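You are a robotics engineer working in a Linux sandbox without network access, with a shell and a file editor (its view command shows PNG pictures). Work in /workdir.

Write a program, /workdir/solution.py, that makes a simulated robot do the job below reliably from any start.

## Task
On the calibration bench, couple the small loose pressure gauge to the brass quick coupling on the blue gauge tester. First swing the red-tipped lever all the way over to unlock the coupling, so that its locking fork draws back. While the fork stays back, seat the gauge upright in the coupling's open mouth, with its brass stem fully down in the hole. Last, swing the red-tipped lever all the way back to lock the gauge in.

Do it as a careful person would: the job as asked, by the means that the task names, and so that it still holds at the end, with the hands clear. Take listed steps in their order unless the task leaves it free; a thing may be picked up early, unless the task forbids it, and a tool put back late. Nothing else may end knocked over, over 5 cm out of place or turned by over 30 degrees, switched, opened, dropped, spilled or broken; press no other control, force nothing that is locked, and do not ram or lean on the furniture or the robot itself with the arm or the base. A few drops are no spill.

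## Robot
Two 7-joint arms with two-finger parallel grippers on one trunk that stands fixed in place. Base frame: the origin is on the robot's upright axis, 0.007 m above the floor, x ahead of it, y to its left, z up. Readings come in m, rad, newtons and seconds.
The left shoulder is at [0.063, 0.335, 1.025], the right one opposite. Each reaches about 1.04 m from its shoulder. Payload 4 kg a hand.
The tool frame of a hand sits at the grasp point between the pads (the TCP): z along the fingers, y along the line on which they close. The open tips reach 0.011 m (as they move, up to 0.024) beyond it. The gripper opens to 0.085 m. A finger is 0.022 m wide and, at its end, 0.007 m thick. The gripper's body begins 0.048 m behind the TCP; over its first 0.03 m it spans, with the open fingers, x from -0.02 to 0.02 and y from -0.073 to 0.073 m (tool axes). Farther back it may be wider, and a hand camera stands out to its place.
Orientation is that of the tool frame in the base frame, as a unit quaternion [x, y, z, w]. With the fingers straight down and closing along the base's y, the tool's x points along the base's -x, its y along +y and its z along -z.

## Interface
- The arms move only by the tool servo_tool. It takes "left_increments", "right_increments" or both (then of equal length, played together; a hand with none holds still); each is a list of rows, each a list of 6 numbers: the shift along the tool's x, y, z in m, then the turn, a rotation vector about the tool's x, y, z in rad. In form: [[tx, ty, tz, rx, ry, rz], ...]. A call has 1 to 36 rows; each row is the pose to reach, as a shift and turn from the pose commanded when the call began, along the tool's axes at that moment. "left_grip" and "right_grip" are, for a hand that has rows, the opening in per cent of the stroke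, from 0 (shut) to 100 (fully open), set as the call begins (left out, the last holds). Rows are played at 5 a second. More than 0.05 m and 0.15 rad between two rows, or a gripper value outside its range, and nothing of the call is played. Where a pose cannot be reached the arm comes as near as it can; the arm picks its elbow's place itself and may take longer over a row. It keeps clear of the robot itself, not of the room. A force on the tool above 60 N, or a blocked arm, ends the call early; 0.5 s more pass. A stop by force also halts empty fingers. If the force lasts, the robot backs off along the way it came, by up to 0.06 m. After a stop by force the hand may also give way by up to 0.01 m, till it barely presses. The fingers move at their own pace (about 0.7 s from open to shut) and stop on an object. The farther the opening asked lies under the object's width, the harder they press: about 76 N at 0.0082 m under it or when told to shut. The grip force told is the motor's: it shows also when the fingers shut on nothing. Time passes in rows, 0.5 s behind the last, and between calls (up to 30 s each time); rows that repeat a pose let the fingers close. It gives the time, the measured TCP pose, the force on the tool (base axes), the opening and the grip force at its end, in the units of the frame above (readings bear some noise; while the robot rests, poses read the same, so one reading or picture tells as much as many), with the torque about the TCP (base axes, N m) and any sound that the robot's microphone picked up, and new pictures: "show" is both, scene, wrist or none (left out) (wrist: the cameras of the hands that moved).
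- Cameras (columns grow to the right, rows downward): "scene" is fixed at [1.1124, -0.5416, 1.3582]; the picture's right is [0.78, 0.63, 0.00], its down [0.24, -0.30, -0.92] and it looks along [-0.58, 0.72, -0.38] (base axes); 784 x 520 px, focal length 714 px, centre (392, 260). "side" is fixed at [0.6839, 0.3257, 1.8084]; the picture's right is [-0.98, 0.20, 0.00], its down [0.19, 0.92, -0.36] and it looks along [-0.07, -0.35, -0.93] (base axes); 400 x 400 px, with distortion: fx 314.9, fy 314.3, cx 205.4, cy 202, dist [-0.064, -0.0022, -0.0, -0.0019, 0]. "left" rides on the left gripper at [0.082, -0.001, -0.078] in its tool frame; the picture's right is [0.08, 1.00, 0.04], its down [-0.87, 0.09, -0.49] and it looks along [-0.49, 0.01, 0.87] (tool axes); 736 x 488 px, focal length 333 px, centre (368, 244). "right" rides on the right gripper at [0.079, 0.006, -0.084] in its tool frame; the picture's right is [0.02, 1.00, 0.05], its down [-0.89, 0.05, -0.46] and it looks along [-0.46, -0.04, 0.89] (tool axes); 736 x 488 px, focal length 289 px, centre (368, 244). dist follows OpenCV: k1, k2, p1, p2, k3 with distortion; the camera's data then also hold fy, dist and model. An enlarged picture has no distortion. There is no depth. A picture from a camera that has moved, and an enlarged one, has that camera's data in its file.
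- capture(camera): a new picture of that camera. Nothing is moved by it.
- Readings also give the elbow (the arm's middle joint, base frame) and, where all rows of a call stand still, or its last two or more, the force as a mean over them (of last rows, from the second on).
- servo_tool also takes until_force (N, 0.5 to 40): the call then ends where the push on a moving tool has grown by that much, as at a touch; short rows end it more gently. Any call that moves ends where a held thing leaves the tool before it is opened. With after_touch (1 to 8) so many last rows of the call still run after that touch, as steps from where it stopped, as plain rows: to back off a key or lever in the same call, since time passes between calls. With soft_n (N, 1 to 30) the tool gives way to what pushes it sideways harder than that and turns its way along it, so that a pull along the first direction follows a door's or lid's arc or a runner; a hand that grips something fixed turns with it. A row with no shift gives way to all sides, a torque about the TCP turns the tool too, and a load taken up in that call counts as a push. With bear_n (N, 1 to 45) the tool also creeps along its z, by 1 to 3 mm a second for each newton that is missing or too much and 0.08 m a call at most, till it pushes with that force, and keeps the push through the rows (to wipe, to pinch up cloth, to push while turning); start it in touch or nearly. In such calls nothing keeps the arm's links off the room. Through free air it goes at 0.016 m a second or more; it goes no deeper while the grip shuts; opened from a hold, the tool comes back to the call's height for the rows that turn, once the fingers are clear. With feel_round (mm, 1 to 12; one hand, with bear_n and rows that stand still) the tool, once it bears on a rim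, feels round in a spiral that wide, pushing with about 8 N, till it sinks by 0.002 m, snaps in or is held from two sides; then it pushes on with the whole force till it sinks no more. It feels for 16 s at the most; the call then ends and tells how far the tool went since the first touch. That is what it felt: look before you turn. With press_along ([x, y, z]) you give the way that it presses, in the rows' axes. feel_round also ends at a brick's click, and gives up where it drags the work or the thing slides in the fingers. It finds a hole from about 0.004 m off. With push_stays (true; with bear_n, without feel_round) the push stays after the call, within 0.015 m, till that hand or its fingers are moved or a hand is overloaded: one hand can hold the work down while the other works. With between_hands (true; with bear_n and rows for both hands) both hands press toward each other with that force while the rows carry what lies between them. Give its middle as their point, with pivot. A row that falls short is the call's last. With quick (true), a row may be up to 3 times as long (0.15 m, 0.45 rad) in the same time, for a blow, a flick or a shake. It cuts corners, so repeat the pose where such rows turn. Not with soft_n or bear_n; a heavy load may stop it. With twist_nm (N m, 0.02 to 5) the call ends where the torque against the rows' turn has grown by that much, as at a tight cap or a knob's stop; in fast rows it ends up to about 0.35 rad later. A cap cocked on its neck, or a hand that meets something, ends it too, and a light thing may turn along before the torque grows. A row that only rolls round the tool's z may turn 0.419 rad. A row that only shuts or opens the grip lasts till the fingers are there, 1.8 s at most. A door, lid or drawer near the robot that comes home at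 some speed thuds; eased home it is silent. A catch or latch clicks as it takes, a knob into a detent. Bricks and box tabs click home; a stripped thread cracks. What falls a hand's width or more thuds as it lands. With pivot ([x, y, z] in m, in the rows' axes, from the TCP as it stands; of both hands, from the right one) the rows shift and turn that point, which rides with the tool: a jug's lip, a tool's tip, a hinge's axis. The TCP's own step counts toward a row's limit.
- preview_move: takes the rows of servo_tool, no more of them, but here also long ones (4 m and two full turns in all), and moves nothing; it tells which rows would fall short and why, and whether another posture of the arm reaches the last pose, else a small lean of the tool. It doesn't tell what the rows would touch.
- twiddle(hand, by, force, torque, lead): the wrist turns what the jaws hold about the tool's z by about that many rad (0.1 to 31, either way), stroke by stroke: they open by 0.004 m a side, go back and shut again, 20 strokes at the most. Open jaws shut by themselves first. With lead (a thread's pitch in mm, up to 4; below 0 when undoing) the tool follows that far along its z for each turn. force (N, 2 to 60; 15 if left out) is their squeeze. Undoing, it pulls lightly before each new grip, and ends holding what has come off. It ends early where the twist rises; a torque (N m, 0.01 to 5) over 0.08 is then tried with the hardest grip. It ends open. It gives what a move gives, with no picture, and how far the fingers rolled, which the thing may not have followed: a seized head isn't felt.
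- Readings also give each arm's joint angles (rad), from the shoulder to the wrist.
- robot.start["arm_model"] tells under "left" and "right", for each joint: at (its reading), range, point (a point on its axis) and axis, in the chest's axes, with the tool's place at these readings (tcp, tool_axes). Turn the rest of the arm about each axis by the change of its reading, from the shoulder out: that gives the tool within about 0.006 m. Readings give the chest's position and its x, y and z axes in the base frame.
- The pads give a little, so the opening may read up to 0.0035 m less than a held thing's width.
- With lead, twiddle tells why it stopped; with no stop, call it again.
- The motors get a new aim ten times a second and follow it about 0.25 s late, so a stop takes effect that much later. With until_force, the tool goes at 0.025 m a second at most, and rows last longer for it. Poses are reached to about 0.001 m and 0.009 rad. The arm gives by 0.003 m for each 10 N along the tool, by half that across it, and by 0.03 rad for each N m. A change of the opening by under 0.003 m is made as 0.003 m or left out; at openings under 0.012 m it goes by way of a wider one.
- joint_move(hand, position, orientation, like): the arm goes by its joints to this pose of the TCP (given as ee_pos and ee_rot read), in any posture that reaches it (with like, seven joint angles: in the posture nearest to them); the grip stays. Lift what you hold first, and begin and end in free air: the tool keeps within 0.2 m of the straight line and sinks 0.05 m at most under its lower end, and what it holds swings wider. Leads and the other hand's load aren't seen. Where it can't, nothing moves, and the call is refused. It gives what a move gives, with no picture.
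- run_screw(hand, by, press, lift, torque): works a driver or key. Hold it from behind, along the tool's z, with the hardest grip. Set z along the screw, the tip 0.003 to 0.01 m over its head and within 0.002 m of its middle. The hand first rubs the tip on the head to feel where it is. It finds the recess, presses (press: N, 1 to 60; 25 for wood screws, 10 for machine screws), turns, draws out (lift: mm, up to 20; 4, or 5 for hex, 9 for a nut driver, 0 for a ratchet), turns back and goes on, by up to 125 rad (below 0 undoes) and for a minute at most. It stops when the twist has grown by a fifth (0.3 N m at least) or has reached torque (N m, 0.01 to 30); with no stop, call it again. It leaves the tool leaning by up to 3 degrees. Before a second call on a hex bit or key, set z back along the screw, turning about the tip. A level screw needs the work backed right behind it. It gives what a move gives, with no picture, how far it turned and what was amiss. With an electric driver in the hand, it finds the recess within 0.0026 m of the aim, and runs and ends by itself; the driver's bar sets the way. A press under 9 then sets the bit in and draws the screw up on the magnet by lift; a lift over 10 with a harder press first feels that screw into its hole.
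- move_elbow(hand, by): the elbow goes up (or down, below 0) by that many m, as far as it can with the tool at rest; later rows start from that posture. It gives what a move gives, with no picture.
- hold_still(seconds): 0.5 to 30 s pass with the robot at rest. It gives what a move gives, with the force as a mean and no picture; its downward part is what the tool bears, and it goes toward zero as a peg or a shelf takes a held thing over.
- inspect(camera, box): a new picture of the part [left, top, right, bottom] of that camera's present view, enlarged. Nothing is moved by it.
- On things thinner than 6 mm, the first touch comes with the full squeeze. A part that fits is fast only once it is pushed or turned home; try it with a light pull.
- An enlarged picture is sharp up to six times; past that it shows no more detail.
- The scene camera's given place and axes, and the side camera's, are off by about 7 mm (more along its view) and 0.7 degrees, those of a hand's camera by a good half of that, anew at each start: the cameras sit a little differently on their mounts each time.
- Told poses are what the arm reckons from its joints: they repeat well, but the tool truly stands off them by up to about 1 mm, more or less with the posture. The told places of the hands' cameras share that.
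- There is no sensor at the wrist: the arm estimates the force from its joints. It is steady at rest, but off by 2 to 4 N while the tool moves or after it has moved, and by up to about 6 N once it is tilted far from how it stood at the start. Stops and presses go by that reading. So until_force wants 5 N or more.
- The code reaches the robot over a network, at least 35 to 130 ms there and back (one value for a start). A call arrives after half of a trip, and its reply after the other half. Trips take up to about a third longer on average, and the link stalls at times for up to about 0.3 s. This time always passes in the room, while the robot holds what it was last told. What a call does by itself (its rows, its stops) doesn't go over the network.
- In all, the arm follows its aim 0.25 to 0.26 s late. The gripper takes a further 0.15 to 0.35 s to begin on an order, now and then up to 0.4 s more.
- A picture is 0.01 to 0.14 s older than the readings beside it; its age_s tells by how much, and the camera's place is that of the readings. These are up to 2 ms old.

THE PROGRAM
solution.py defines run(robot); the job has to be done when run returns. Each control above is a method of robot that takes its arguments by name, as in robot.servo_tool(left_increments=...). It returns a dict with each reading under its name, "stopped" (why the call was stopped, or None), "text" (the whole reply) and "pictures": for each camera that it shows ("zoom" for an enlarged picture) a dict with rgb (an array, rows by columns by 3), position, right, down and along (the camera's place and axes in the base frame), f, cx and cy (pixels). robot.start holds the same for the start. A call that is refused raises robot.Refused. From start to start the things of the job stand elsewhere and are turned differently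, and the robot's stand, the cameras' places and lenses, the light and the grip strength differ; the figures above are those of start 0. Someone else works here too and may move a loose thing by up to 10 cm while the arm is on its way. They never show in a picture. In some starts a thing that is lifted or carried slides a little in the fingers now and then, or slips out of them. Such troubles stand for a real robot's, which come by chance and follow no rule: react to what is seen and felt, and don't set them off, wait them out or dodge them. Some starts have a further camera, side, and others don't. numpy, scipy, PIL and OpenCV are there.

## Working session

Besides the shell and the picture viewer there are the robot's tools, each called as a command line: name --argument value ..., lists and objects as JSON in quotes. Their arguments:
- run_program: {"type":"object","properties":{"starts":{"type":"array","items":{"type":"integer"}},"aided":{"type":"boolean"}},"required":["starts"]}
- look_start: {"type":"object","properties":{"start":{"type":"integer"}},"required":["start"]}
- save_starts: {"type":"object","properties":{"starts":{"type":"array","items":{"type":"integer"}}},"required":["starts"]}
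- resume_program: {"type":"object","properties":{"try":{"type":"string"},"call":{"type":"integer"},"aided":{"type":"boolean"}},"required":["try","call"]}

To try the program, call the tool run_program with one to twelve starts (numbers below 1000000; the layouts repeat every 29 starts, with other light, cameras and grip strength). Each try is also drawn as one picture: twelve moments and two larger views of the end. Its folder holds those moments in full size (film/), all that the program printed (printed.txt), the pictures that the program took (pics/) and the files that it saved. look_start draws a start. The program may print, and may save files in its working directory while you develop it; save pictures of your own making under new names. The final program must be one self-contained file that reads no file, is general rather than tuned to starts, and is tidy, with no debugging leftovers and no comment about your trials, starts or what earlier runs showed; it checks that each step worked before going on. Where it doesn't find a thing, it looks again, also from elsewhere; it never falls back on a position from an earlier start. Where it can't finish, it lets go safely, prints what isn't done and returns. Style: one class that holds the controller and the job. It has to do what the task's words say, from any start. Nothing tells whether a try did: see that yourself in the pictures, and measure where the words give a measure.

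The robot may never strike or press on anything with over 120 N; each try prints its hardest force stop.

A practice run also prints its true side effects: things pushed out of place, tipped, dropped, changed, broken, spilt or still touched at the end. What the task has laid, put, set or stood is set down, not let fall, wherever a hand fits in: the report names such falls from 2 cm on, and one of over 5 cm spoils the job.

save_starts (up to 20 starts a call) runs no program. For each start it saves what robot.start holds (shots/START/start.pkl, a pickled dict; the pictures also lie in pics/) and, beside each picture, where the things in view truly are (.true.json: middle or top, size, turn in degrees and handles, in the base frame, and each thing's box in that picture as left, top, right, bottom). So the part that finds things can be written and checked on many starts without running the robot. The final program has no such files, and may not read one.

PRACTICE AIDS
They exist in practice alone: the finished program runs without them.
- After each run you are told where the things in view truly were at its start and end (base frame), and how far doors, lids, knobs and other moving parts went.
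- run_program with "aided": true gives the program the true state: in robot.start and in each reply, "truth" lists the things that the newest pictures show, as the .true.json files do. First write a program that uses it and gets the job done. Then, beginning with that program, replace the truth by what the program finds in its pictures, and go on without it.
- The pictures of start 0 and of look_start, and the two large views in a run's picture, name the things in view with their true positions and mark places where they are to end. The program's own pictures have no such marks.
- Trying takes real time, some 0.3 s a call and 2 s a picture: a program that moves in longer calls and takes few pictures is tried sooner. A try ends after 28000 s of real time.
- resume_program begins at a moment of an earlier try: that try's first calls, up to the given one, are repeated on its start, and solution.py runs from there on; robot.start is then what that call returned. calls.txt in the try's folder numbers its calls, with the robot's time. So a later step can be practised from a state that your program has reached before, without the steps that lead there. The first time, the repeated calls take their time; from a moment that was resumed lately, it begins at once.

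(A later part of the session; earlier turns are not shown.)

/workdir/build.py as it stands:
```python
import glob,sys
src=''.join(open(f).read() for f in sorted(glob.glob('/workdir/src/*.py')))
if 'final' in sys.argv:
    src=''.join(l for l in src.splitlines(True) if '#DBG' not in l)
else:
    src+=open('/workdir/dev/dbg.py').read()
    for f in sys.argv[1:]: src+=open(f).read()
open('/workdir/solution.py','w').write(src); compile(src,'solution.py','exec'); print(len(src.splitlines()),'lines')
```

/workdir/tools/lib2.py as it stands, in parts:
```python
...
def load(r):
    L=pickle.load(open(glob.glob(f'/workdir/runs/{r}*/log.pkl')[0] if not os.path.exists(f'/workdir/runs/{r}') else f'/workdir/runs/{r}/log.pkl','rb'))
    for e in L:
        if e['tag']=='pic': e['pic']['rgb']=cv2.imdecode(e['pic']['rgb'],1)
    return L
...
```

```bash
cd /workdir; sed -n '280,575p' src/50_job.py
```

```text
        seen, share = best_of([fit_pose(views, edges_of, shifted(case, -Z * drop), tool[:3, [0, 2]].T @ SHIFT,
                                        (0.003, 0.002, 0.001, 0.0005)) for drop in np.arange(-0.02, 0.055, 0.01)])
        note_gauge("load", self, seen, share, case)  #DBG
        if share > 0.35 and gap_between(seen, case)[0] > 0.006:
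            self.held.gauge = inverse(tool) @ seen

    def insert_gauge(self, seat):
        """Line the held gauge up over the coupling and push it down; let go only if it has gone home."""
        hand, grip = self.held.hand, self.held.grip
        hover, seated = Z * (MOUTH - SEAT + HOVER), seat @ inverse(self.held.gauge)
        if not self.travel(hand, shifted(seated, hover + Z * 0.02), seated):
            return
        self.check_hold(hand)
        for _ in range(6):
            seated = seat @ inverse(self.held.gauge)
            if (self.clearance(hand, hand_balls(grip.opening), [seated], "gauge")[0] < 0
                    or not self.can_follow(hand, [shifted(seated, hover), seated])):
                break
            self.move(hand, [shifted(seated, hover)], step=0.005, angle=0.04, until_force=10)
            seen = self.see_held_gauge()
            if seen is None:
                continue
            seat = pose(self.seats()[0, :3, 3], upright(seen)[:3, :3])
            off, lean = gap_between(seen, shifted(seat, hover))
            if off > 0.005 or lean > 5 * DEG:
                continue
            self.press_home(hand, seat @ inverse(self.held.gauge))
            self.check_hold(*HANDS)
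            if self.is_in_seat(self.tool(hand) @ self.held.gauge):
                self.gauge = seat
                with suppress(RuntimeError):
                    self.rest(OTHER[hand])
                self.let_go(hand, grip, "gauge")
                return
        self.move(hand, [shifted(self.tool(hand), Z * 0.035)], step=0.005)
        self.shun(hand, seated)

    def press_home(self, hand, seated):
        """Push the stem into the mouth till it bears, trying all round if it meets the rim."""
        for aside in [0 * X, *(level(sixths * np.pi / 3) * 0.0017 for sixths in (0, 3, 1, 4, 2, 5))]:
            self.move(hand, [shifted(seated, aside + Z * (MOUTH - SEAT + 0.005))], step=0.004, angle=0.03)
            self.move(hand, [shifted(seated, aside - Z * 0.01)], step=0.0015, until_force=8, settle=0)
            note("pressed", (self.tool(hand) - seated)[:3, 3] * 1000, self.readings[f"{hand}_ft_force"], TRUTH.get("pressure gauge", {}).get("centre"))  #DBG
            if self.tool(hand)[2, 3] - seated[2, 3] < 0.003:
                break

    def see_held_gauge(self):
        """The frame of the gauge over the coupling as the other hand sees it, if it does."""
        hand = self.held.hand
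        views = self.inspect_coupling(OTHER[hand])
        tool = self.tool(hand)
        case = tool @ self.held.gauge
        pivots = [tool[:3, 1]] + [case[:3, 1]] * (self.held.grip.width > CASE_DEPTH)
        slips = np.vstack([SHIFT, *(np.r_[0, 0, 0, axis] for axis in pivots)])
        edges_of = visible_edges(CASE, 0.002, self.tester_solids())
        for slides in ([0], [-0.02, 0, 0.02]):
            seen, share = best_of([fit_pose(views, edges_of, shifted(case, tool[:3, :3] @ slide), slips,
                                            (0.005, 0.003, 0.002, 0.001, 0.0005))
                                   for slide in grid_of(slides, 0, slides)])
            seen, stem = fit_stem(views, seen, self.tester_solids(), slips)
            note_gauge("held", self, seen, share, self.tool(hand) @ self.held.gauge, stem)  #DBG
            if share > 0.33 and stem > 0.19:
                self.held.gauge = inverse(tool) @ seen
                return seen
        self.shun(OTHER[hand], self.tool(OTHER[hand]))
        return None

    def confirm_seated(self, views):
        """Whether the views show the gauge in its seat; if not, its place counts as unknown."""
        case, share = fit_case(views, self.gauge, self.tester_solids())
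        note_gauge("seated", self, upright(case), share, self.gauge)  #DBG
        if share < 0.25 or not self.is_in_seat(case):
            self.gauge = None
        return self.gauge is not None

    def is_in_seat(self, case):
        """Whether the case stands as low and as straight over the coupling as only a seated gauge can."""
        x, y, z = case[:3, 3] - self.seats()[0, :3, 3]
        return np.hypot(x, y) < 0.008 and abs(z) < 0.003

    def set_gauge_aside(self):
        """Put the held gauge down on the free bench, turned for a good next grip, or else back where it was."""
        hand, grip = self.held.hand, self.held.grip
        self.rest(OTHER[hand])
        as_held = self.held.origin @ grip.tool @ self.held.gauge
        lowest = (apply(as_held, GAUGE_BALLS[:, :3])[:, 2] - GAUGE_BALLS[:, 3]).min()
        places, costs = self.free_places()
        places = np.array([*places.reshape(-1, 4, 4), self.held.origin,
                           shifted(as_held, Z * max(self.tester[2, 3] - lowest, 0))])
        tools = places @ inverse(self.held.gauge)

        def examine(index):
            cost = self.way_out(hand, hand_balls(grip.opening), shifted(tools[index], Z * 0.002), "gauge")[1]
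            return index, cost

        for elsewhere in (costs + bench_costs(grip), costs + np.inf):
            index, _ = cheapest(self.strain(hand, tools) + np.append(elsewhere, [50, 100]), examine, 0.2)
            if index is not None: note("aside", _, apply(inverse(self.tester), places[index][:3, 3]) * 1000, describe(tools[index]))  #DBG
            if index is not None and self.travel(hand, shifted(tools[index], Z * 0.03), tools[index]):
                break
        else:
            raise RuntimeError("there is no free place for the gauge")
        self.move(hand, [shifted(tools[index], -Z * 0.006)], step=0.003, until_force=6)
        self.gauge = places[index]
        try:
            self.let_go(hand, grip, "gauge")
            self.rest(hand)
        finally:
            self.gauge = None

    def free_places(self):
        """Frames for the gauge at rest beside the tester, and for each the cost of seating it by way of there."""
        spots = apply(self.tester, grid_of(np.arange(-0.17, 0.05, 0.03), np.arange(-0.3, -0.11, 0.02), 0))
        room = self.room_distance(spots + Z * 0.09, "gauge")
        roomy = room >= min(0.055, 0.9 * room.max())
        turned = np.array([pose(axes=turn(Z * yaw)) @ RESTS for yaw in np.arange(0, 360, 20) * DEG])
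        places = np.vstack([pose(spot) @ turned for spot in spots[roomy]])
        grips = np.array([grip.tool for grip in self.gauge_grips])
        taking = np.array([bench_costs(grip) + grip.cost for grip in self.gauge_grips])
        taking[grips[:, 2, 2] > 0.05] = np.inf  # fingers that point up along the gauge cannot seat it
        costs = np.full(places.shape[:2], 30.0)
        for hand in HANDS:
            seating = self.strain(hand, self.seats()[:, None] @ grips).min(0)
            for rest, cost in enumerate(taking.T + seating):
                best = np.argsort(cost)[:40]
                strains = self.strain(hand, places[:, rest, None] @ grips[best])
                costs[:, rest] = np.minimum(costs[:, rest], (strains + cost[best]).min(1))
        return places, costs + 150 * np.repeat(room.max() - room[roomy], len(turned))[:, None]

    # ------------------------------------------------------------ looking

    def picture(self, hand, target=None, span=0.0):
        """A view from a hand's camera; with a target, enlarged to be `span` m high there."""
        if target is None:
            picture = self.robot.capture(camera=hand)["pictures"][hand]
        else:
            lens = self.lens[hand]
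            size = np.array(lens["rgb"].shape[1::-1])
            local = apply(inverse(self.tool(hand) @ self.mount[hand] @ self.correction[hand]), target)
            half = size / 2 * np.clip(span * lens["f"] / local[2] / size[1], 1 / 6, 0.95)
            middle = np.clip(local[:2] / local[2] * lens["f"] + (lens["cx"], lens["cy"]), half, size - half)
            corners = [int(edge) for edge in (*middle - half, *middle + half)]
            picture = self.robot.inspect(camera=hand, box=corners)["pictures"]["zoom"]
        note_picture(self, hand, picture)  #DBG
        return make_view(picture, self.correction[hand], np.vstack([self.hand_in_room(h) for h in HANDS]))

    def glimpse(self, hand, frame, solids):
        """How far a thing lies beside its supposed place, seen from where the hand is; None if it is not there."""
        middle = apply(frame, np.mean([solid.frame[:3, 3] for solid in solids], axis=0))
        view = self.picture(hand, middle, 0.14)
        across = np.linalg.svd([middle - view.eye])[2][1:] @ SHIFT
        edges_of = visible_edges(solids, 0.0015, self.tester_solids())
        seen, share = fit_pose([view], edges_of, frame, across, (0.002, 0.001, 0.0005))
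        note("last look", len(solids), share, self.tool(hand)[:3, :3].T @ (seen - frame)[:3, 3] * 1000)  #DBG
        return (seen - frame)[:3, 3] if share > 0.25 and gap_between(seen, frame)[0] < 0.007 else None

    def calibrate(self, hand):
        """Find how the hand's camera sits on its bracket, from where it sees the fingers."""
        for outward in (0, 15, 30):
            if outward:
                self.swing_arm(hand, SIDE[hand] * outward * DEG)
            tool = self.tool(hand)
            views = [self.picture(hand, apply(tool, (0.005, 0.05 * side, -0.02)), 0.058) for side in (1, -1)]
            for view in views:
                view.free_depth[:] = 9
            correction, share = camera_correction(views, tool)
            note("calib", hand, share, correction[:3, 3] * 1000, rotvec_of(correction) / DEG)  #DBG
            if share > 0.55:
                self.correction[hand] = correction
                return
        raise RuntimeError(f"the {hand} camera does not see its fingers")

    def find_tester(self):
        for azimuth in (None, 40, -40, 15):
            for hand in HANDS[::int(np.sign(azimuth))] if azimuth else ():
                self.swing_arm(hand, azimuth * DEG)
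            tester, share = search_tester([self.picture(hand) for hand in HANDS])
            note_tester("tester", tester, share)  #DBG
            if share > 0.3:
                self.tester = tester
                return
        raise RuntimeError("the tester is not in sight")

    def find_gauge(self):
        """Search the bench for the gauge, first where it last was, and map what else stands there."""
        bench = self.tester[2, 3]
        middles = list(apply(self.tester, [(-0.09, -0.18, 0), (-0.08, -0.34, 0), (-0.08, 0, 0), (0.08, -0.15, 0),
                                           (-0.1, 0.2, 0)]))
        if self.last_seen is not None:
            middles.insert(0, np.array([*self.last_seen[:2], bench]))
        for middle in middles:
            hand = self.nearest_hand(middle)
            self.make_room_for(hand)
            views = [self.picture(hand) for _ in self.vantages(hand, [middle + Z * 0.05], 5, 58, 0.4, 14, 0)]
            places = middle + grid_of(np.arange(-0.27, 0.27, 0.006), np.arange(-0.36, 0.33, 0.006), 0)
            for probe in search_probes(views, places[distance_to(self.tester_solids(), places) > 0.01]):
                self.probes += placed(probe, PROBE_WITH_MARGIN)
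            points = clutter_points(views, bench)
            for case in self.likely_cases(views, places):
                self.gauge = upright(case)
                self.map_clutter(points, middle)
                self.gauge = self.inspect_gauge(hand, case)
                self.map_clutter(points, middle)
                if self.gauge is not None:
                    self.last_seen = self.gauge[:3, 3]
                    return
        raise RuntimeError("the gauge is not in sight")

    def likely_cases(self, views, places):
        """Frames where the views may show the gauge's case: first resting at one of the places, then anyhow."""
        solids, bench = self.tester_solids(), self.tester[2, 3]
        on_body = places[distance_to(solids, places + Z * BODY_TOP) < 0.001] + Z * BODY_TOP
        places = np.vstack([places, on_body, apply(self.tester, [Z * SEAT, Z * MOUTH])])
        for centres, normals in (resting_cases(places), cases_by_brass(views, bench, solids)):
            free = self.fixed_distance(centres) > 0.005
            fits = [fit_case(views, case, solids, (0.003, 0.002, 0.0012))
                    for case in likeliest_cases(views, centres[free], normals[free])]
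            case, share = best_of([fit for fit in fits if self.has_room_for(fit[0])])
            note_gauge("rough", self, case, share)  #DBG
            if share > 0.2:
                yield case

    def inspect_gauge(self, hand, case):
        """Look closely at what seems to be the gauge's case; returns the gauge's frame if it is."""
        targets = case[:3, 3] + grid_of((-0.015, 0.015), (-0.015, 0.015), (0.002, 0.02))
        solids, views = self.tester_solids(), []
        for _ in self.vantages(hand, targets, 4, 45, 0.25, 50):
            views.append(self.picture(hand, case[:3, 3], 0.17))
            if len(views) > 1:
                case, _ = fit_case(views, case, solids)
                agreeing = aligned(views, visible_edges(CASE, 0.003, solids), case)
                case, share = fit_case(agreeing, case, solids, (0.001, 0.0005))
                gauge, stem = fit_stem(agreeing, case, solids)
                note_gauge("fine", self, gauge, share, stem=stem)  #DBG
                if share < 0.2 or not self.has_room_for(case):
                    break
                on_end = abs(case[2, 3] - self.tester[2, 3] - STEM_END) < 0.007 or self.is_in_seat(case)
                if on_end and abs(case[2, 1]) < 0.1 and share > (0.3 if stem > 0.2 else 0.42):
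                    return upright(case)
                if share > 0.3 and stem > 0.2:
                    return gauge
        return None

    def map_clutter(self, points, middle):
        """Keep the points that belong to no known thing, as columns standing on the bench."""
        bench = self.tester[2, 3]
        points = points[distance_to(self.tester_solids(), points) > 0.012]
        points = points[distance_to(self.probes, points) > 0]
        if self.gauge is not None:
            points = points[distance_to(placed(self.gauge, CASE + STEM), points) > 0.008]
        points = points[np.argsort(-points[:, 2])]
        tops = points[np.unique(np.rint(points[:, :2] / 0.003), axis=0, return_index=True)[1]]
        columns = np.vstack([tops - Z * drop for drop in np.arange(0, 0.32, 0.008)])
        columns = columns[columns[:, 2] > bench]
        if self.clutter is not None:
            older = self.clutter.data
            columns = np.vstack([columns, older[np.linalg.norm(older[:, :2] - middle[:2], axis=1) > 0.2]])
        self.clutter = cKDTree(np.unique(columns, axis=0))

    def inspect_coupling(self, hand):
        """Look at the coupling from two sides for its exact place and, unless a hand hides it, the lever's angle."""
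        targets = apply(self.tester, [(0, 0, MOUTH + 0.002), (0, 0, MOUTH + 0.02), (0, -0.03, 0.1),
                                      PIVOT + Z * 0.03, PIVOT - X * 0.05 + Z * 0.02])
        middle = apply(self.tester, (-0.01, -0.02, 0.16))
        edges_of = visible_edges(COUPLING, 0.0015, placed(self.tester, FIXED_PARTS))
        for _ in range(3):
            views = [self.picture(hand, middle, 0.22) for _ in self.vantages(hand, targets, 2, 35, 0.27, 50)]
            tester, share = fit_pose(views, edges_of, self.tester, SHIFT, (0.003, 0.002, 0.001))
            tester, _ = fit_pose(views, mouth_edges, tester, SHIFT, (0.001, 0.0006))
            views = aligned(views, mouth_edges, tester)
            lever, redness = (self.lever, 1) if self.held else search_lever(views, tester)
            note_tester("coupling", tester, share, lever, redness)  #DBG
            if share > 0.2 and redness > 0.3:
                self.tester, self.lever = tester, lever
                return views
            self.shun(hand, self.tool(hand))
        raise RuntimeError("the coupling is not in sight")

    def vantages(self, hand, targets, count, elevation, distance, apart, clear=6):
        """Bring the camera to `count` places with a clear view of the targets, `apart` degrees apart."""
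        targets = np.array(targets)
        middle = targets.mean(0)
        ahead = heading(middle - self.shoulder[hand])
        aside, rise, far = grid_of(np.arange(-96, 97, 12) * DEG, np.arange(14, 81, 11) * DEG,
                                   distance * np.array([0.85, 1, 1.25, 1.6, 2.1])).T
        ways = np.array([level(ahead + a) * np.cos(r) - Z * np.sin(r) for a, r in zip(aside, rise)])
        eyes = middle - ways * far[:, None]
        axes = [tool_axes(ahead + 0.7 * a, 102 * DEG - r) for a, r in zip(aside, rise)]
        tools = np.array([pose(eye - turned @ self.mount[hand][:3, 3], turned) for eye, turned in zip(eyes, axes)])
        bounds = ((rise / DEG - elevation) / 25) ** 2 + 1.5 * np.abs(np.log(far / distance)) + 0.1 * aside ** 2

        def examine(index):
            with_headroom = [tools[index], shifted(tools[index], Z * 0.04)]
            cost = tightness(self.clearance(hand, self.balls_of(hand), with_headroom).min() - 0.02, 0.03)
            if cost < np.inf:
                lines = targets + unit(eyes[index] - targets) * np.arange(0.02, far[index], 0.008)[:, None, None]
```

```bash
cd /workdir; grep -n -v -E "probe|  arm|elbow|vantage" runs/043_start219/notes.txt | cut -c1-220 | sed -n '1,90p'; sed -n '135,160p' runs/043_start219/calls.txt | cut -c1-200
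```

```text
1:0/0 STEP finding the tester and the gauge
4:17/4 calib left 0.855 [4.8 2.2 0.8] [0.3 0.1 0.3]
5:17/6 calib right 0.815 [-1.1 -4.6 -1.2] [-0.6 0.5 -0.3]
6:17/8 tester 0.455 [881.4 63.0 853.1] 1.5 err [-1.6 -0.9 1.1] -0.213
23:43/28 rough 0.452 at [65.4 -136.2 67.3] tilt 23.4 yaw 70.5 | err [0.6 -7.1 1.8] tilt 0 yaw -104.0
28:62/35 fine 0.581 at [64.8 -135.5 66.6] tilt 0.137 yaw 75.4 stem 0.467 | err [0.8 0.4 -0.3] tilt 0 yaw -104.0
33:73/43 coupling 0.613 [882.6 63.8 850.9] 1.5 err [-0.5 -0.2 -1.1] -0.213 lever 80.0 0.977 true 80.0
34:73/43 STEP unlocking the coupling
35:73/43 stroke right 80.0 40.0 cost 5.6 (az 2 tilt 90 roll 0)
37:98/57 last look 3 0.602 [0.9 -0.2 0.8]
38:104/59 hold 0.0181 43.9 [0.5 -3.6 1.1] [-0.5 -0.3 0.3]
39:108/60   feel 41.5 aim 40.0 true 41.7 F [-4.9 -3.5 5.3] M [-0.1 0.2 0.1]
40:113/62 stroke right 41.5 0 cost 2.3 (az 2 tilt 92 roll 0)
42:119/68 last look 3 0.576 [0.6 -0.3 0.7]
43:124/70 hold 0.0176 43.8 [-1.4 -2.8 3.9] [-0.5 -0.3 1.2]
44:128/71   feel 0.787 aim 0 true 0.1 F [-3.3 -0.5 4.0] M [0.1 0.3 -0.0]
45:129/72   feel 0.524 aim -2.0 true -0 F [-10.4 -2.6 3.8] M [0.1 -0.0 -0.2]
46:130/73   feel 0.139 aim -4.0 true -0 F [-15.6 -3.7 3.5] M [0.1 -0.2 0.3]
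52:145/84 coupling 0.471 [882.8 63.8 852.1] 1.5 err [-0.2 -0.2 0.1] -0.213 lever 0 0.977 true 0
53:145/84 STEP seating the gauge
54:145/84 pick right 0.068 2.7 cost 5.6 (az 8 tilt 69 roll 49) seat (az 4 tilt 69 roll 49)
57:175/96 last look 4 0.624 [-0.3 -0.1 -0.2]
58:180/98 hold 0.068 25.1 [0.5 -3.3 1.6] [0.3 -0.1 0.6]
59:184/100 FORCED DROP
60:186/101 LOST None 0.072 {'name': 'pressure gauge', 'centre': [1.033, -0.079, 0.864], 'size': [0.068, 0.024, 0.102], 'yaw': 62.0, 'tilt': 90, 'foot_top_z': [0.852, 0.876], 't': 101}
61:191/103 SETBACK the gauge slipped out of the fingers
62:198/106 STEP seating the gauge
78:217/125 rough 0.459 at [131.9 -138.6 7.9] tilt 94.0 yaw 158.6 | err [-20.8 -8.1 -2.8] tilt 90 yaw 62.0
82:233/130 SHORT 9 right hand would fall short: row 7, 8, 9 (row 7: joint 7 at its end (1 is at the shoulder); short by 0.017 m and 0.035 rad; another posture of the arm reaches the last pose) [0.6 0.9 0.6 1.3 1.5 -0.3 -
85:258/140 fine 0.455 at [131.0 -138.6 11.8] tilt 89.9 yaw -117.7 stem 0.419 | err [-0.5 -0.2 -0.1] tilt 90 yaw 62.0
86:258/140 drag right [-120.0 -40.0 0.0] (az 15 tilt 72 roll 0)
88:268/147 last look 4 0.0338 [-1.7 2.8 -0.9]
89:268/147 SHUN right (az 15 tilt 72 roll 0)
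104:317/173 rough 0.453 at [182.3 -183.6 8.4] tilt 89.3 yaw -160.0 | err [-9.3 -7.9 -3.7] tilt 90 yaw 63.0
110:342/183 fine 0.486 at [181.7 -183.5 11.3] tilt 90.0 yaw -116.6 stem 0.371 | err [-0.5 0.5 -0.6] tilt 90 yaw 63.0
111:342/183 SETBACK no grip on the gauge is free
112:348/185 STEP seating the gauge
128:370/205 rough 0.47 at [181.7 -183.3 8.7] tilt 93.1 yaw 165.9 | err [-19.8 -8.1 -2.3] tilt 90 yaw 63.0
134:394/215 fine 0.488 at [182.1 -183.4 11.2] tilt 90.0 yaw -116.5 stem 0.37 | err [-0.1 0.7 -0.7] tilt 90 yaw 63.0
135:394/215 SETBACK no grip on the gauge is free
136:400/217 STEP seating the gauge
152:422/237 rough 0.464 at [182.5 -183.0 7.9] tilt 94.3 yaw 150.6 | err [-23.2 -6.2 -2.7] tilt 90 yaw 63.0
158:446/247 fine 0.494 at [181.4 -183.7 11.8] tilt 89.9 yaw -116.5 stem 0.371 | err [-0.8 0.3 -0.1] tilt 90 yaw 63.0
159:446/247 SETBACK no grip on the gauge is free
160:453/249 STEP seating the gauge
175:471/268 rough 0.478 at [182.4 -183.4 8.3] tilt 92.5 yaw -168.6 | err [-11.6 -8.4 -2.9] tilt 90 yaw 63.0
181:496/278 fine 0.335 at [182.1 -183.6 11.1] tilt 90.2 yaw -116.6 stem 0.19 | err [-0.1 0.4 -0.8] tilt 90 yaw 63.0
185:507/284 fine 0.401 at [181.9 -183.7 11.3] tilt 90.0 yaw -116.6 stem 0.273 | err [-0.3 0.3 -0.6] tilt 90 yaw 63.0
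186:507/284 SETBACK no grip on the gauge is free
135 251.4 s joint_move
136 251.5 s preview_move
137 254.1 s servo_tool
138 256.3 s servo_tool
139 258.5 s servo_tool
140 258.6 s inspect
141 262.5 s servo_tool
142 262.7 s preview_move
143 264.7 s servo_tool
144 266.5 s servo_tool
145 268.3 s servo_tool
146 268.4 s preview_move
147 268.5 s inspect
148 270.8 s servo_tool
149 273.1 s servo_tool
150 275.7 s servo_tool
151 278.1 s servo_tool
152 280.1 s servo_tool
153 290.8 s joint_move
154 291.0 s preview_move
155 293.0 s servo_tool
156 295.2 s servo_tool
157 297.2 s servo_tool
158 297.3 s capture
159 297.5 s preview_move
160 299.5 s servo_tool
```

```bash
cd /workdir; ls runs/043_start219 runs/043_start219/pics | head -100; cat runs/043_start219/printed.txt | tail; cat dev/dbg.py | head -80
```

```text
runs/043_start219:
calls.txt
film
film.png
log.pkl
notes.txt
pics
printed.txt
solution.py

runs/043_start219/pics:
000_left.json
000_left.png
000_right.json
000_right.png
000_scene.json
000_scene.png
000_side.json
000_side.png
005_zoom.json
005_zoom.png
006_zoom.json
006_zoom.png
007_zoom.json
007_zoom.png
008_zoom.json
008_zoom.png
009_left.json
009_left.png
010_right.json
010_right.png
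016_right.json
016_right.png
019_right.json
019_right.png
024_right.json
024_right.png
027_right.json
027_right.png
034_right.json
034_right.png
039_zoom.json
039_zoom.png
043_zoom.json
043_zoom.png
048_zoom.json
048_zoom.png
053_zoom.json
053_zoom.png
071_zoom.json
071_zoom.png
085_zoom.json
085_zoom.png
100_zoom.json
100_zoom.png
104_zoom.json
104_zoom.png
119_zoom.json
119_zoom.png
137_right.json
137_right.png
140_right.json
140_right.png
144_right.json
144_right.png
147_right.json
147_right.png
152_right.json
152_right.png
157_zoom.json
157_zoom.png
170_zoom.json
170_zoom.png
177_zoom.json
177_zoom.png
190_right.json
190_right.png
193_right.json
193_right.png
197_right.json
197_right.png
202_right.json
202_right.png
206_right.json
206_right.png
211_zoom.json
211_zoom.png
217_zoom.json
217_zoom.png
225_right.json
225_right.png
229_right.json
229_right.png
233_right.json
233_right.png
237_right.json
237_right.png
241_right.json
241_right.png
246_zoom.json
Not done: seating the gauge, locking the gauge in (no grip on the gauge is free).


# ---- dev only
import pickle, time, traceback
LOG, TRUTH, STATE = [], {}, {'t': 0, 'calls': 0}
NOTES = open('notes.txt', 'w')
def fmt(a):
    if isinstance(a, (float, np.floating)): return f'{a:.3g}' if abs(a) < 1 else f'{a:.1f}'
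    if isinstance(a, (np.ndarray, list, tuple)) and np.ndim(a) == 1: return '[' + ' '.join(f'{x:.1f}' for x in a) + ']'
    if isinstance(a, np.ndarray) and a.ndim == 0: return fmt(float(a))
    return str(a)
def note(*a):
    print(f"{STATE['t']:.0f}/{STATE['calls']}", *map(fmt, a), file=NOTES, flush=True)
def describe(T):
    z = T[:3, 2]; az, tilt = heading(z), np.arccos(-z[2]); R = tool_axes(az, tilt).T @ T[:3, :3]
    return f'(az {az/DEG:.0f} tilt {tilt/DEG:.0f} roll {heading(R[:,0])/DEG:.0f})'
class watched:
    def __init__(s, r):
        s.r = r; s.start = r.start; s.Refused = r.Refused; s.see(r.start)
    def see(s, rep):
        for t in rep.get('truth') or []: TRUTH[t['name']] = dict(t, t=STATE['calls'])
        STATE['t'] = rep.get('t', STATE['t']); return rep
    def __getattr__(s, k):
        def f(**kw):
            STATE['calls'] += 1
            return s.see(getattr(s.r, k)(**kw))
        return f
def true_tester():
    tr = TRUTH
    if 'gauge comparator test port' not in tr or 'gauge comparator port lock' not in tr: return None
    P = np.array(tr['gauge comparator test port']['top']); ey = -unit(np.array(tr['gauge comparator port lock']['axis'])); return pose(P - Z * 0.1, np.c_[np.cross(ey, Z), ey, Z])
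def true_lever(): return TRUTH.get('gauge comparator port lock', {}).get('now')
def note_tester(tag, T, share, lever=None, red=None):
    T0 = true_tester(); e = () if T0 is None or T is None else ('err', (inverse(T0) @ T)[:3, 3] * 1000, rotvec_of(inverse(T0) @ T)[2] / DEG)
    note(tag, share, *(() if T is None else (T[:3, 3] * 1000, heading(T[:3, 0]) / DEG)), *e, *(() if lever is None else ('lever', lever / DEG, red, 'true', true_lever())))
    LOG.append(dict(tag=tag, frame=T))
def note_gauge(tag, job, G, share, ref=None, stem=None):
    if G is None: return note(tag, None)
    a = [tag, share, 'at', apply(inverse(job.tester), G[:3, 3]) * 1000, 'tilt', np.arccos(np.clip(G[2, 2], -1, 1)) / DEG, 'yaw', heading(G[:3, 0]) / DEG]
    if ref is not None: a += ['off', (G - ref)[:3, 3] * 1000, 'foot', (apply(G, -Z * .068) - apply(ref, -Z * .068)) * 1000]
    if stem is not None: a += ['stem', stem]
    g = TRUTH.get('pressure gauge')
    if g: a += ['| err', (apply(G, -Z * 0.017) - g['centre']) * 1000, 'tilt', g.get('tilt'), 'yaw', g['yaw']]
    note(*a); LOG.append(dict(tag=tag, frame=G))
def note_lever(job, hand, felt, r):
    L = lever_frame(job.tester, felt[-1])
    note('  feel', felt[-1] / DEG, 'aim', r / DEG + np.sign(r - .7) * 2 * (len(felt) - 1), 'true', true_lever(), 'F', L[:3, :3].T @ job.readings[f'{hand}_ft_force'], 'M', L[:3, :3].T @ job.readings[f'{hand}_torque'])
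def note_arm(job, hand, goal):
    off, ang = gap_between(job.tool(hand), goal)
    note('  arm', hand, job.readings[f'{hand}_joint angles'], 'elbow z', job.readings[f'{hand}_elbow'][2] * 100, 'off', off * 1000, ang / DEG)
def note_picture(job, hand, pic):
    p = dict(pic); p['rgb'] = cv2.imencode('.png', pic['rgb'])[1]
    LOG.append(dict(tag='pic', cam=hand, pic=p, K=job.correction[hand], balls=np.vstack([job.hand_in_room(h) for h in HANDS]), truth=dict(TRUTH), call=STATE['calls'],
                    readings={k: v for k, v in job.readings.items() if k not in ('pictures', 'text', 'truth')}, tester=job.tester, gauge=job.gauge, lever=job.lever, held=job.held))
    STATE['job'] = job
def save_log():
    job = STATE.get('job')
    LOG.append(dict(tag='end', probes=job and job.probes, clutter=None if job is None or job.clutter is None else job.clutter.data))
    pickle.dump(LOG, open('log.pkl', 'wb'))
_run = run
def run(robot):
    try: _run(robot)
    except Exception:
        traceback.print_exc(); note(traceback.format_exc()); save_log(); raise
```

```bash
cd /workdir; cat > /tmp/l.py <<'E'
import pickle, numpy as np, cv2
L=pickle.load(open('runs/043_start219/log.pkl','rb'))
ims=[]
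for e in L:
    if e['tag']=='pic' and 120<e['call']<175:
        g=e['truth'].get('pressure gauge'); print(e['call'], g, np.round(e['readings']['right_ee_pos'],3))
        if e['call'] in (140,147): ims.append(cv2.imdecode(e['pic']['rgb'],1)[:,:,::-1])
cv2.imwrite('v/d219.png', np.hstack(ims))
E
python3 /tmp/l.py
```

```text
121 {'name': 'pressure gauge', 'centre': [1.033, -0.079, 0.864], 'size': [0.068, 0.024, 0.102], 'yaw': 62.0, 'tilt': 90, 'foot_top_z': [0.852, 0.876], 't': 121} [ 0.657 -0.087  1.031]
125 {'name': 'pressure gauge', 'centre': [1.033, -0.079, 0.864], 'size': [0.068, 0.024, 0.102], 'yaw': 62.0, 'tilt': 90, 'foot_top_z': [0.852, 0.876], 't': 125} [ 0.831 -0.3    1.083]
129 {'name': 'pressure gauge', 'centre': [1.033, -0.079, 0.864], 'size': [0.068, 0.024, 0.102], 'yaw': 62.0, 'tilt': 90, 'foot_top_z': [0.852, 0.876], 't': 129} [ 0.872 -0.106  0.941]
140 {'name': 'pressure gauge', 'centre': [1.033, -0.079, 0.864], 'size': [0.068, 0.024, 0.102], 'yaw': 62.0, 'tilt': 90, 'foot_top_z': [0.852, 0.876], 't': 140} [0.786 0.027 1.054]
147 {'name': 'pressure gauge', 'centre': [1.085, -0.123, 0.864], 'size': [0.068, 0.024, 0.102], 'yaw': 63.0, 'tilt': 90, 'foot_top_z': [0.852, 0.876], 't': 147} [ 0.941 -0.093  0.913]
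158 {'name': 'pressure gauge', 'centre': [1.085, -0.123, 0.864], 'size': [0.068, 0.024, 0.102], 'yaw': 63.0, 'tilt': 90, 'foot_top_z': [0.852, 0.876], 't': 158} [ 0.773 -0.132  1.082]
161 {'name': 'pressure gauge', 'centre': [1.085, -0.123, 0.864], 'size': [0.068, 0.024, 0.102], 'yaw': 63.0, 'tilt': 90, 'foot_top_z': [0.852, 0.876], 't': 161} [ 0.822 -0.229  1.083]
165 {'name': 'pressure gauge', 'centre': [1.085, -0.123, 0.864], 'size': [0.068, 0.024, 0.102], 'yaw': 63.0, 'tilt': 90, 'foot_top_z': [0.852, 0.876], 't': 165} [ 0.769 -0.025  1.083]
169 {'name': 'pressure gauge', 'centre': [1.085, -0.123, 0.864], 'size': [0.068, 0.024, 0.102], 'yaw': 63.0, 'tilt': 90, 'foot_top_z': [0.852, 0.876], 't': 169} [ 0.736 -0.08   1.031]
173 {'name': 'pressure gauge', 'centre': [1.085, -0.123, 0.864], 'size': [0.068, 0.024, 0.102], 'yaw': 63.0, 'tilt': 90, 'foot_top_z': [0.852, 0.876], 't': 173} [0.757 0.04  1.032]
```

View /workdir/v/d219.png

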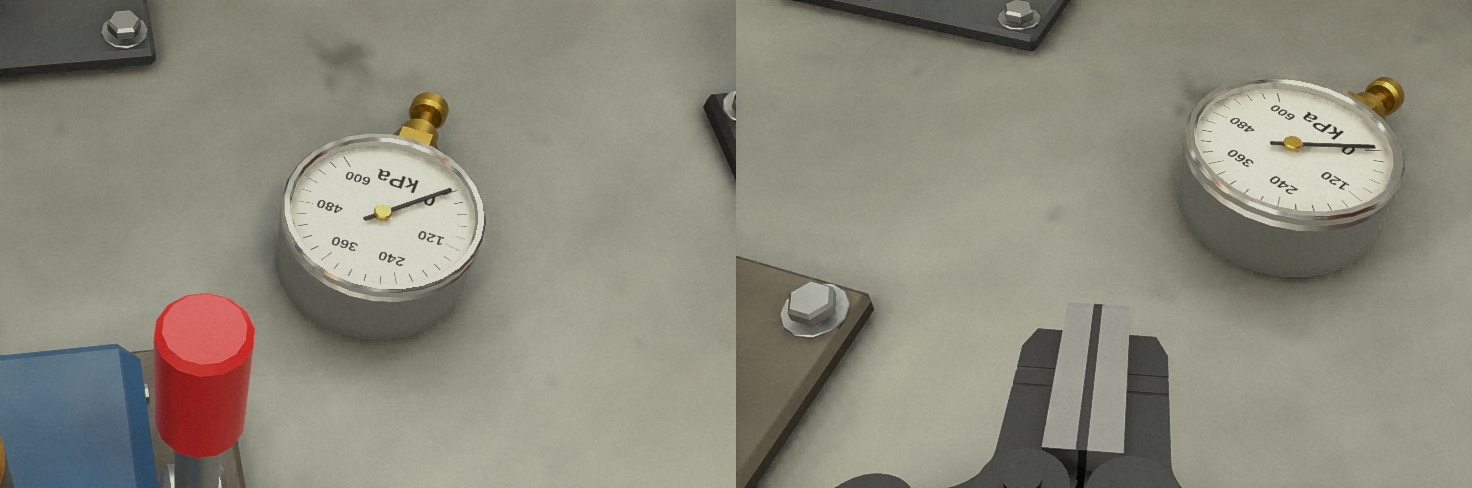

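```bash
cd /workdir; python3 build.py final; python3 tools/lint.py; awk 'length>120' solution.py; grep -n -i -E "note\(|DBG|truth|pickle|open\(" solution.py; wc -l solution.py; sed -n '1,420p' solution.py
```

```text
1606 lines
undefined trouble
1606 solution.py
"""Couples the loose pressure gauge to the gauge tester: unlock the coupling, seat the gauge, lock it in.

The things are found by fitting simple solid models to the edges in the hand cameras' pictures. The same models,
with a map of what else stands on the bench, serve to choose grips, viewpoints and free ways.
"""
from contextlib import suppress
from functools import cache
from types import SimpleNamespace

import cv2
import numpy as np
from scipy.spatial import cKDTree
from scipy.spatial.transform import Rotation

DEG = np.pi / 180
X, Y, Z = np.eye(3)


# ---------------------------------------------------------------- poses (4 x 4 matrices)

def unit(v):
    return v / np.maximum(np.linalg.norm(v, axis=-1, keepdims=True), 1e-12)


def pose(place=(0, 0, 0), axes=np.eye(3)):
    matrix = np.eye(4)
    matrix[:3, :3], matrix[:3, 3] = axes, place
    return matrix


def turn(rotvec):
    return Rotation.from_rotvec(rotvec).as_matrix()


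def rotvec_of(axes):
    return Rotation.from_matrix(axes[:3, :3]).as_rotvec()


def inverse(frame):
    return pose(-frame[:3, :3].T @ frame[:3, 3], frame[:3, :3].T)


def apply(frame, points):
    return np.asarray(points) @ frame[:3, :3].T + frame[:3, 3]


def shifted(frame, by):
    return pose(frame[:3, 3] + by, frame[:3, :3])


def gap_between(a, b):
    """The distance and the angle between two poses."""
    return np.linalg.norm(a[:3, 3] - b[:3, 3]), np.linalg.norm(rotvec_of(inverse(a) @ b))


def heading(v):
    return np.arctan2(v[1], v[0])


def level(azimuth):
    return np.array([np.cos(azimuth), np.sin(azimuth), 0.0])


def tool_axes(azimuth, tilt):
    """Tool axes with the camera on top and the fingers `tilt` up from straight down."""
    x = level(azimuth) * np.cos(tilt) + Z * np.sin(tilt)
    z = level(azimuth) * np.sin(tilt) - Z * np.cos(tilt)
    return np.column_stack([x, np.cross(z, x), z])


def steps_along(start, goals, step, angle):
    """Poses at most `step` and `angle` apart, on straight lines through the goals."""
    poses = []
    for goal in goals:
        far, wide = gap_between(start, goal)
        count = int(max(far / step, wide / angle)) + 1
        shift, spin = goal[:3, 3] - start[:3, 3], rotvec_of(inverse(start) @ goal)
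        poses += [pose(start[:3, 3] + shift * part, start[:3, :3] @ turn(spin * part))
                  for part in np.arange(1, count + 1) / count]
        start = goal
    return poses


# ---------------------------------------------------------------- solids (sizes given in mm)

def box(x, y, z):
    low, high = np.array([sorted(x), sorted(y), sorted(z)]).T / 1000
    return SimpleNamespace(round=False, frame=pose((low + high) / 2), half=(high - low) / 2)


def rod(a, b, radius):
    a, b = np.array(a) / 1000, np.array(b) / 1000
    z = unit(b - a)
    x = unit(np.cross(Y if abs(z[1]) < 0.9 else Z, z))
    frame = pose((a + b) / 2, np.column_stack([x, np.cross(z, x), z]))
    return SimpleNamespace(round=True, frame=frame,
                           half=np.array([radius / 1000, np.linalg.norm(b - a) / 2]))


def placed(frame, solids):
    return [SimpleNamespace(round=s.round, frame=frame @ s.frame, half=s.half) for s in solids]


def distance_to(solids, points):
    """Signed distance of each point from the nearest of the solids."""
    flat = np.reshape(points, (-1, 3)).T
    nearest = np.full(flat.shape[1], np.inf)
    for solid in solids:
        local = np.abs(solid.frame[:3, :3].T @ (flat - solid.frame[:3, 3:]))
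        if solid.round:
            local = np.array([np.sqrt(local[0] ** 2 + local[1] ** 2), local[2]])
        local -= solid.half[:, None]
        outside = np.sqrt((np.maximum(local, 0) ** 2).sum(0))
        nearest = np.minimum(nearest, outside + np.minimum(local.max(0), 0))
    return nearest.reshape(np.shape(points)[:-1])


def along_line(a, b, spacing):
    """Points on a line and their tangents, one row of six each."""
    count = int(np.linalg.norm(b - a) / spacing + 0.5)
    points = a + np.outer((np.arange(count) + 0.5) / max(count, 1), b - a)
    return np.hstack([points, np.tile(unit(b - a), (count, 1))])


def outline(solids, eye, spacing):
    """Points and tangents on the edges and contours that solids have when seen from `eye`."""
    found = []
    for solid in solids:
        parts = []
        if solid.round:
            radius, half = solid.half
            angle = np.linspace(0, 2 * np.pi, int(2 * np.pi * radius / spacing) + 4, endpoint=False)
            ring = np.column_stack([np.cos(angle), np.sin(angle), 0 * angle])
            parts += [np.hstack([ring * radius + Z * end, np.cross(Z, ring)]) for end in {half, -half}]
            local = apply(inverse(solid.frame), eye)
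            spread = np.arccos(min(1.0, radius / max(np.hypot(*local[:2]), 1e-9)))
            for side in (-spread, spread):
                middle = level(heading(local) + side) * radius
                parts.append(along_line(middle - Z * half, middle + Z * half, spacing))
        else:
            for axis in range(3):
                for signs in ((0, 1, 1), (0, 1, -1), (0, -1, 1), (0, -1, -1)):
                    middle, reach = np.roll(signs, axis) * solid.half, np.eye(3)[axis] * solid.half
                    parts.append(along_line(middle - reach, middle + reach, spacing))
        found.append(move_edges(solid.frame, np.vstack(parts)))
    return np.vstack(found)


def move_edges(frame, edges):
    return np.hstack([apply(frame, edges[:, :3]), edges[:, 3:] @ frame[:3, :3].T])


def in_sight(points, eye, solids):
    """Which of the points no solid hides from `eye`."""
    rays = eye - points
    lengths = np.linalg.norm(rays, axis=1, keepdims=True)
    travel = np.minimum(np.geomspace(0.0008, 0.45, 30), lengths - 0.05)
    probes = points[:, None] + travel[..., None] * (rays / lengths)[:, None]
    return distance_to(solids, probes).min(1) > -0.0002


# ---------------------------------------------------------------- the shapes of the things

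# Tester frame: origin on the bench under the coupling, x toward its back, y toward the pump.
FIXED_PARTS = [
    box((-160.5, 101), (-81, 281), (0, 5)),  # base plate
    box((-118, 72), (-43.5, 246.5), (10.5, 51.5)),  # body with its chamfers
    box((-112.5, 66.5), (-49, 252), (10.5, 51.5)),
    box((-112.5, 66.5), (-43.5, 246.5), (5, 57)),
    box((-106, 24), (67.4, 132.6), (57, 94)),  # screw pump
    rod((-229, 100, 110), (29, 100, 110), 26),
    box((-236, -228), (90, 110), (80, 185)),
    rod((-304, 100, 175), (-240, 100, 175), 10.5),
    rod((11, 200, 57), (11, 200, 175), 8),  # reference gauge
    rod((-7, 200, 233), (25, 200, 233), 62),
]
SLEEVE = [
    rod((0, 0, 101), (0, 0, 118.75), 16.4),
    rod((0, 0, 110), (0, 0, 120), 15.4),
    rod((0, 0, 110), (0, 0, 120), 9.1),  # rim of the mouth
]
HOLE = [rod((0, 0, 118.9), (0, 0, 119), 8.05)]
COUPLING = SLEEVE + [
    rod((0, 0, 57), (0, 0, 100), 15),
    box((-12.7, 12.7), (16, 47.6), (57, 103)),  # the fork's guide
    rod((0, -46, 85), (0, -15, 85), 4.2),  # the lever's shaft
]
VENT_VALVE = [box((-160, -65), (190, 230), (57, 85))]
UNSEEN_CLUTTER = [box((-290, 400), (-1200, 400), (0, 220))]
BODY_TOP, SEAT, MOUTH = 0.057, 0.100, 0.120
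BENCH_FRONT = -0.21  # the least x at which a thing is still well on the bench

# Lever frame: origin on the pivot, y along the shaft, z along the arm.
LEVER = [
    rod((0, -5.5, 0), (0, 5.5, 0), 10.8),
    rod((0, 0, 0), (0, 0, 50), 5),
    rod((0, 0, 40.6), (0, 0, 69), 8.8),  # red tip
]
PIVOT, TIP_RADIUS, TIP_WIDTH = np.array([0, -0.056, 0.085]), 0.056, 0.018
UNLOCKED, LOCKED = 0.0, 80 * DEG

# Gauge frame: origin in the middle of the case, y out of the dial, z away from the stem.
CASE = [
    rod((0, -12, 0), (0, 0, 0), 32.4),
    rod((0, -10.4, 0), (0, 10.7, 0), 34),
    rod((0, 12.7, 0), (0, 15.3, 0), 33.8),  # bezel
    rod((0, 0, 0), (0, 15.4, 0), 30.6),
]
STEM = [
    rod((0, 0, -46.4), (0, 0, -30), 9.5),
    rod((0, 0, -54), (0, 0, -40), 6.5),
    rod((0, 0, -66), (0, 0, -50), 2.8),
    rod((0, 0, -67.2), (0, 0, -63.8), 6.8),
]
CASE_RADIUS, CASE_DEPTH, STEM_END = 0.034, 0.024, 0.068
# The ways in which the gauge rests without rolling: on its stem, on its back, on its dial.
RESTS = np.array([pose(Z * STEM_END), *(pose(Z * CASE_DEPTH / 2, turn(X * side * np.pi / 2)) for side in (1, -1))])

# Probe frame: origin on the bench, under the pale blue head of a standing temperature probe.
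PROBE_HEAD = [rod((0, 0, 115), (0, 0, 143), 18), rod((0, 0, 143), (0, 0, 148), 18.5)]
PROBE_WITH_MARGIN = [rod((0, 0, 0), (0, 0, 152), 15), rod((0, 0, 100), (0, 0, 152), 21)]

# Tool frame.
HAND_WITH_MARGIN = [
    rod((0, 0, -380), (0, 0, -50), 80),
    box((-45, 45), (-85, 85), (-100, 45)),
    box((0, 125), (-70, 70), (-190, -60)),
]
WRIST, UPPER_ARM, FOREARM, FOREARM_RADIUS, WIDE_OPEN = 0.3095, 0.4208, 0.3143, 0.055, 0.0853
SHUT_TIP, TIP_HALF_WIDTH = 0.024, 0.011


def lever_frame(tester, angle):
    return tester @ pose(PIVOT, turn(-Y * angle))


def balls_along(*capsules):
    """Rows (x, y, z, radius) of balls that fill capsules (end, end, radius) given in mm."""
    rows = []
    for a, b, radius in capsules:
        count = int(np.ceil(np.linalg.norm(np.subtract(b, a)) / (0.6 * radius + 3))) + 1
        rows += [[*centre, radius] for centre in np.linspace(a, b, count)]
    return np.array(rows) / 1000


def move_balls(frame, balls):
    return np.hstack([apply(frame, balls[:, :3]), balls[:, 3:]])


@cache
def hand_balls(opening):
    """The gripper, its camera and the wrist as balls in the tool frame."""
    half = opening * 500
    tip = np.sqrt(57 ** 2 - (half - 6) ** 2) - 33
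    parts = [((0, 0, -68), (0, 0, -80), 23), ((0, -20, -85), (0, 20, -85), 25),
             ((0, 0, -105), (0, 0, -230), 42), ((0, 0, -230), (0, 0, -330), 56),
             ((-42, -7, -96), (-42, 7, -96), 17), ((-42, -7, -112), (-42, 7, -112), 18),
             ((82, 0, -100), (55, 0, -120), 27), ((57, -28, -153), (57, 28, -153), 29)]
    for side in (1, -1):
        for x in (-1, 0, 1):
            parts += [((7.5 * x, side * (half + 3.5), tip - 3.5), (7.5 * x, side * (half + 3.5), tip - 36), 4),
                      ((7 * x, side * (half + 6.5), tip - 11), (7 * x, side * (half + 6.5), tip - 36), 4)]
        for x in (-9, 9):
            knuckle = (x, side * (half + 24), tip - 50)
            parts += [((x, side * (half + 7), tip - 43), knuckle, 8),
                      (knuckle, (x, side * (55 + 0.28 * half), -62 - 0.65 * half), 9),
                      ((1.3 * x, side * (half + 7), tip - 45), (1.3 * x, side * 13, -80), 8)]
    return balls_along(*parts)


CASE_BALLS = np.array([(*turn(Y * angle) @ X * 0.023, 0.012) for angle in np.arange(0, 360, 30) * DEG])
GAUGE_BALLS = np.vstack([CASE_BALLS, balls_along(((0, 0, -38), (0, 0, -40), 9.5), ((0, 0, -46), (0, 0, -61), 7))])


def pad_edges():
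    """The edges of the open finger pads that the hand's camera sees, in the tool frame."""
    lines = []
    for side in (1, -1):
        face, rubber, back = side * (WIDE_OPEN * 500 + np.array([0, 1.57, 6.66]))
        lines += [((x, y, -25.4), (x, y, 7))
                  for x, y in ((10.95, face), (10.95, rubber), (10.95, back), (-10.95, face))]
        lines += [((-10, y, -26.4), (10, y, -26.4)) for y in (face, rubber)]
        lines += [((10.95, face, -26.4), (10.95, back - side / 2, -26.4)), ((-8, face, 11), (8, face, 11))]
    return np.vstack([along_line(*np.array(line) / 1000, 0.0008) for line in lines])


# ---------------------------------------------------------------- pictures

# Ways in which a fit may move a model: rows of a shift and a turn, in base axes.
ANY_WAY = np.eye(6)
FIXED, SHIFT, UPRIGHT = ANY_WAY[:0], ANY_WAY[:3], ANY_WAY[[0, 1, 2, 5]]


def balanced(rgb):
    """The picture without its colour cast."""
    pixels = rgb[::4, ::4].reshape(-1, 3) + 1.0
    gain = np.ones(3)
    for limit in (0.4, 0.2):
        even = pixels * gain
        grey = pixels[(even.min(1) > (1 - limit) * even.max(1)) & (pixels.max(1) < 245)]
        if len(grey) > 200:
            gain = 1 / np.median(grey / grey.mean(1, keepdims=True), axis=0)
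    return np.minimum(rgb * gain, 255 * gain.min()).astype(np.float32)


def make_view(picture, correction, robot_balls=()):
    """A picture with its camera's corrected pose, its gradients, colours and what the robot hides."""
    rgb = balanced(picture["rgb"])
    smooth = cv2.GaussianBlur(rgb, (0, 0), 0.8)
    hue, saturation, value = cv2.split(cv2.cvtColor(smooth / 255, cv2.COLOR_RGB2HSV))
    saturation[value < 0.15] = 0
    frame = camera_pose(picture) @ correction
    view = SimpleNamespace(
        rgb=rgb, smooth=smooth, slopes=[cv2.Sobel(smooth, cv2.CV_32F, dx, 1 - dx) / 8 for dx in (1, 0)],
        brass=(hue > 27) & (hue < 62) & (saturation > 0.32),
        blue=(hue > 195) & (hue < 240) & (saturation > 0.22),
        pale=(hue > 190) & (hue < 240) & (saturation > 0.09),
        red=((hue > 340) | (hue < 14)) & (saturation > 0.32),
        frame=frame, eye=frame[:3, 3], f=picture["f"], size=np.array(rgb.shape[1::-1]),
        centre=np.array([picture["cx"], picture["cy"]]) - 0.5,
        free_depth=np.full(rgb.shape[:2], 9, np.float32))
    for ball in sorted(robot_balls, key=lambda ball: -depth_in(view, ball[:3])):
        depth = depth_in(view, ball[:3])
        if depth > 1.5 * ball[3]:
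            cv2.circle(view.free_depth, np.rint(project(view, ball[:3])).astype(int),
                       round(view.f * ball[3] / depth), float(depth), -1)
    return view


def camera_pose(picture):
    axes = np.column_stack([picture["right"], picture["down"], picture["along"]])
    return pose(picture["position"], Rotation.from_matrix(axes).as_matrix())


def project(view, points):
    local = (points - view.eye) @ view.frame[:3, :3]
    return view.centre + view.f * local[..., :2] / np.maximum(local[..., 2:], 1e-3)


def depth_in(view, points):
    return (points - view.eye) @ view.frame[:3, 2]


def ray_through(view, pixels):
    flat = (np.asarray(pixels) - view.centre) / view.f
    return unit(np.concatenate([flat, np.ones_like(flat[..., :1])], -1) @ view.frame[:3, :3].T)


def in_frame(view, pixels, border=2):
    return ((pixels >= border) & (pixels <= view.size - 1 - border)).all(-1)


def sight_of(view, points):
    """Where points lie in a view, as an index into its arrays, and which of them it shows."""
    pixels = project(view, points)
    column, row = np.moveaxis(np.clip(pixels + 0.5, 0, view.size - 1).astype(int), -1, 0)
    return (row, column), in_frame(view, pixels) & (depth_in(view, points) < view.free_depth[row, column])


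def colour_share(views, colour, points):
    """For each group of points (the last axis but one), the share that is seen in this colour."""
    hits, count = 0, 1
    for view in views:
        where, shown = sight_of(view, points)
        hits, count = hits + (getattr(view, colour)[where] & shown).sum(-1), count + shown.sum(-1)
    return hits / count


def brass_rays(view, height, least, most):
    """Rays through the brass spots that would be `least` to `most` m wide at this height."""
    mask = cv2.morphologyEx(view.brass.astype(np.uint8), cv2.MORPH_CLOSE, np.ones((3, 3)))
    _, _, stats, centres = cv2.connectedComponentsWithStats(mask)
    rays = ray_through(view, centres[1:])
    width = np.sqrt(stats[1:, 4]) * depth_in(view, at_height(view, rays, height)) / view.f
    return rays[(width > least) & (width < most)]


def at_height(view, rays, height):
    return view.eye + rays * (height - view.eye[2]) / np.minimum(rays[..., 2:], -1e-3)


def edges_near(view, edges, reach):
    """For each model edge point, the picture's edges that run the same way within `reach` m."""
    pixels = project(view, edges[:, :3])
    along = project(view, edges[:, :3] + edges[:, 3:] * 1e-4) - pixels
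    scale = view.f / np.maximum(depth_in(view, edges[:, :3]), 1e-3)
    keep = sight_of(view, edges[:, :3])[1] & (np.linalg.norm(along, axis=1) > 0.25e-4 * scale)
    if not keep.any():
        return None
    points, pixels, along, scale = edges[keep, :3], pixels[keep], unit(along[keep]), scale[keep]
    across = along[:, ::-1] * [1, -1]
    half = int(np.clip(reach * np.median(scale), 4, 90))
    where = (pixels[:, None] + np.arange(-half, half + 1)[:, None] * across[:, None]).astype(np.float32)
    du, dv = (cv2.remap(slope, where, None, cv2.INTER_LINEAR) for slope in view.slopes)
    step = np.linalg.norm(du * across[:, :1, None] + dv * across[:, 1:, None], axis=2)
    aligned = step ** 2 / ((du ** 2 + dv ** 2).sum(2) + 1e-6)
    before, at, after = step[:, :-2], step[:, 1:-1], step[:, 2:]
    strength = (at >= before) * (at > after) * at ** 2 / (at ** 2 + 60) * aligned[:, 1:-1] ** 6
    offset = np.arange(1 - half, half) + (before - after) / np.minimum(2 * (before + after - 2 * at), -1e-6)
    best = np.argsort(-strength, axis=1)[:, :7]
    return SimpleNamespace(view=view, points=points, pixels=pixels, across=across, scale=scale,
                           offset=np.take_along_axis(offset, best, 1),
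                           strength=np.take_along_axis(strength, best, 1))


def fit_pose(views, edges_of, frame, free, blurs):
    """Pull a model's edges onto the edges in the pictures, from a wide blur down to a fine one.

    Returns the pose, moved only in the `free` ways, and the share of the model's edges that the pictures bear out.
    """
    share = 0.0
    for blur in blurs:
        matches = [edges_near(view, edges_of(frame, view), 3 * blur) for view in views]
        matches = [match for match in matches if match]
        if not matches:
            return frame, 0.0
        first = inverse(frame)
        for _ in range(8 if len(free) else 1):
            normal, pull, support = np.eye(len(free)) * 2 / blur ** 2, np.zeros(len(free)), []
            for m in matches:
```

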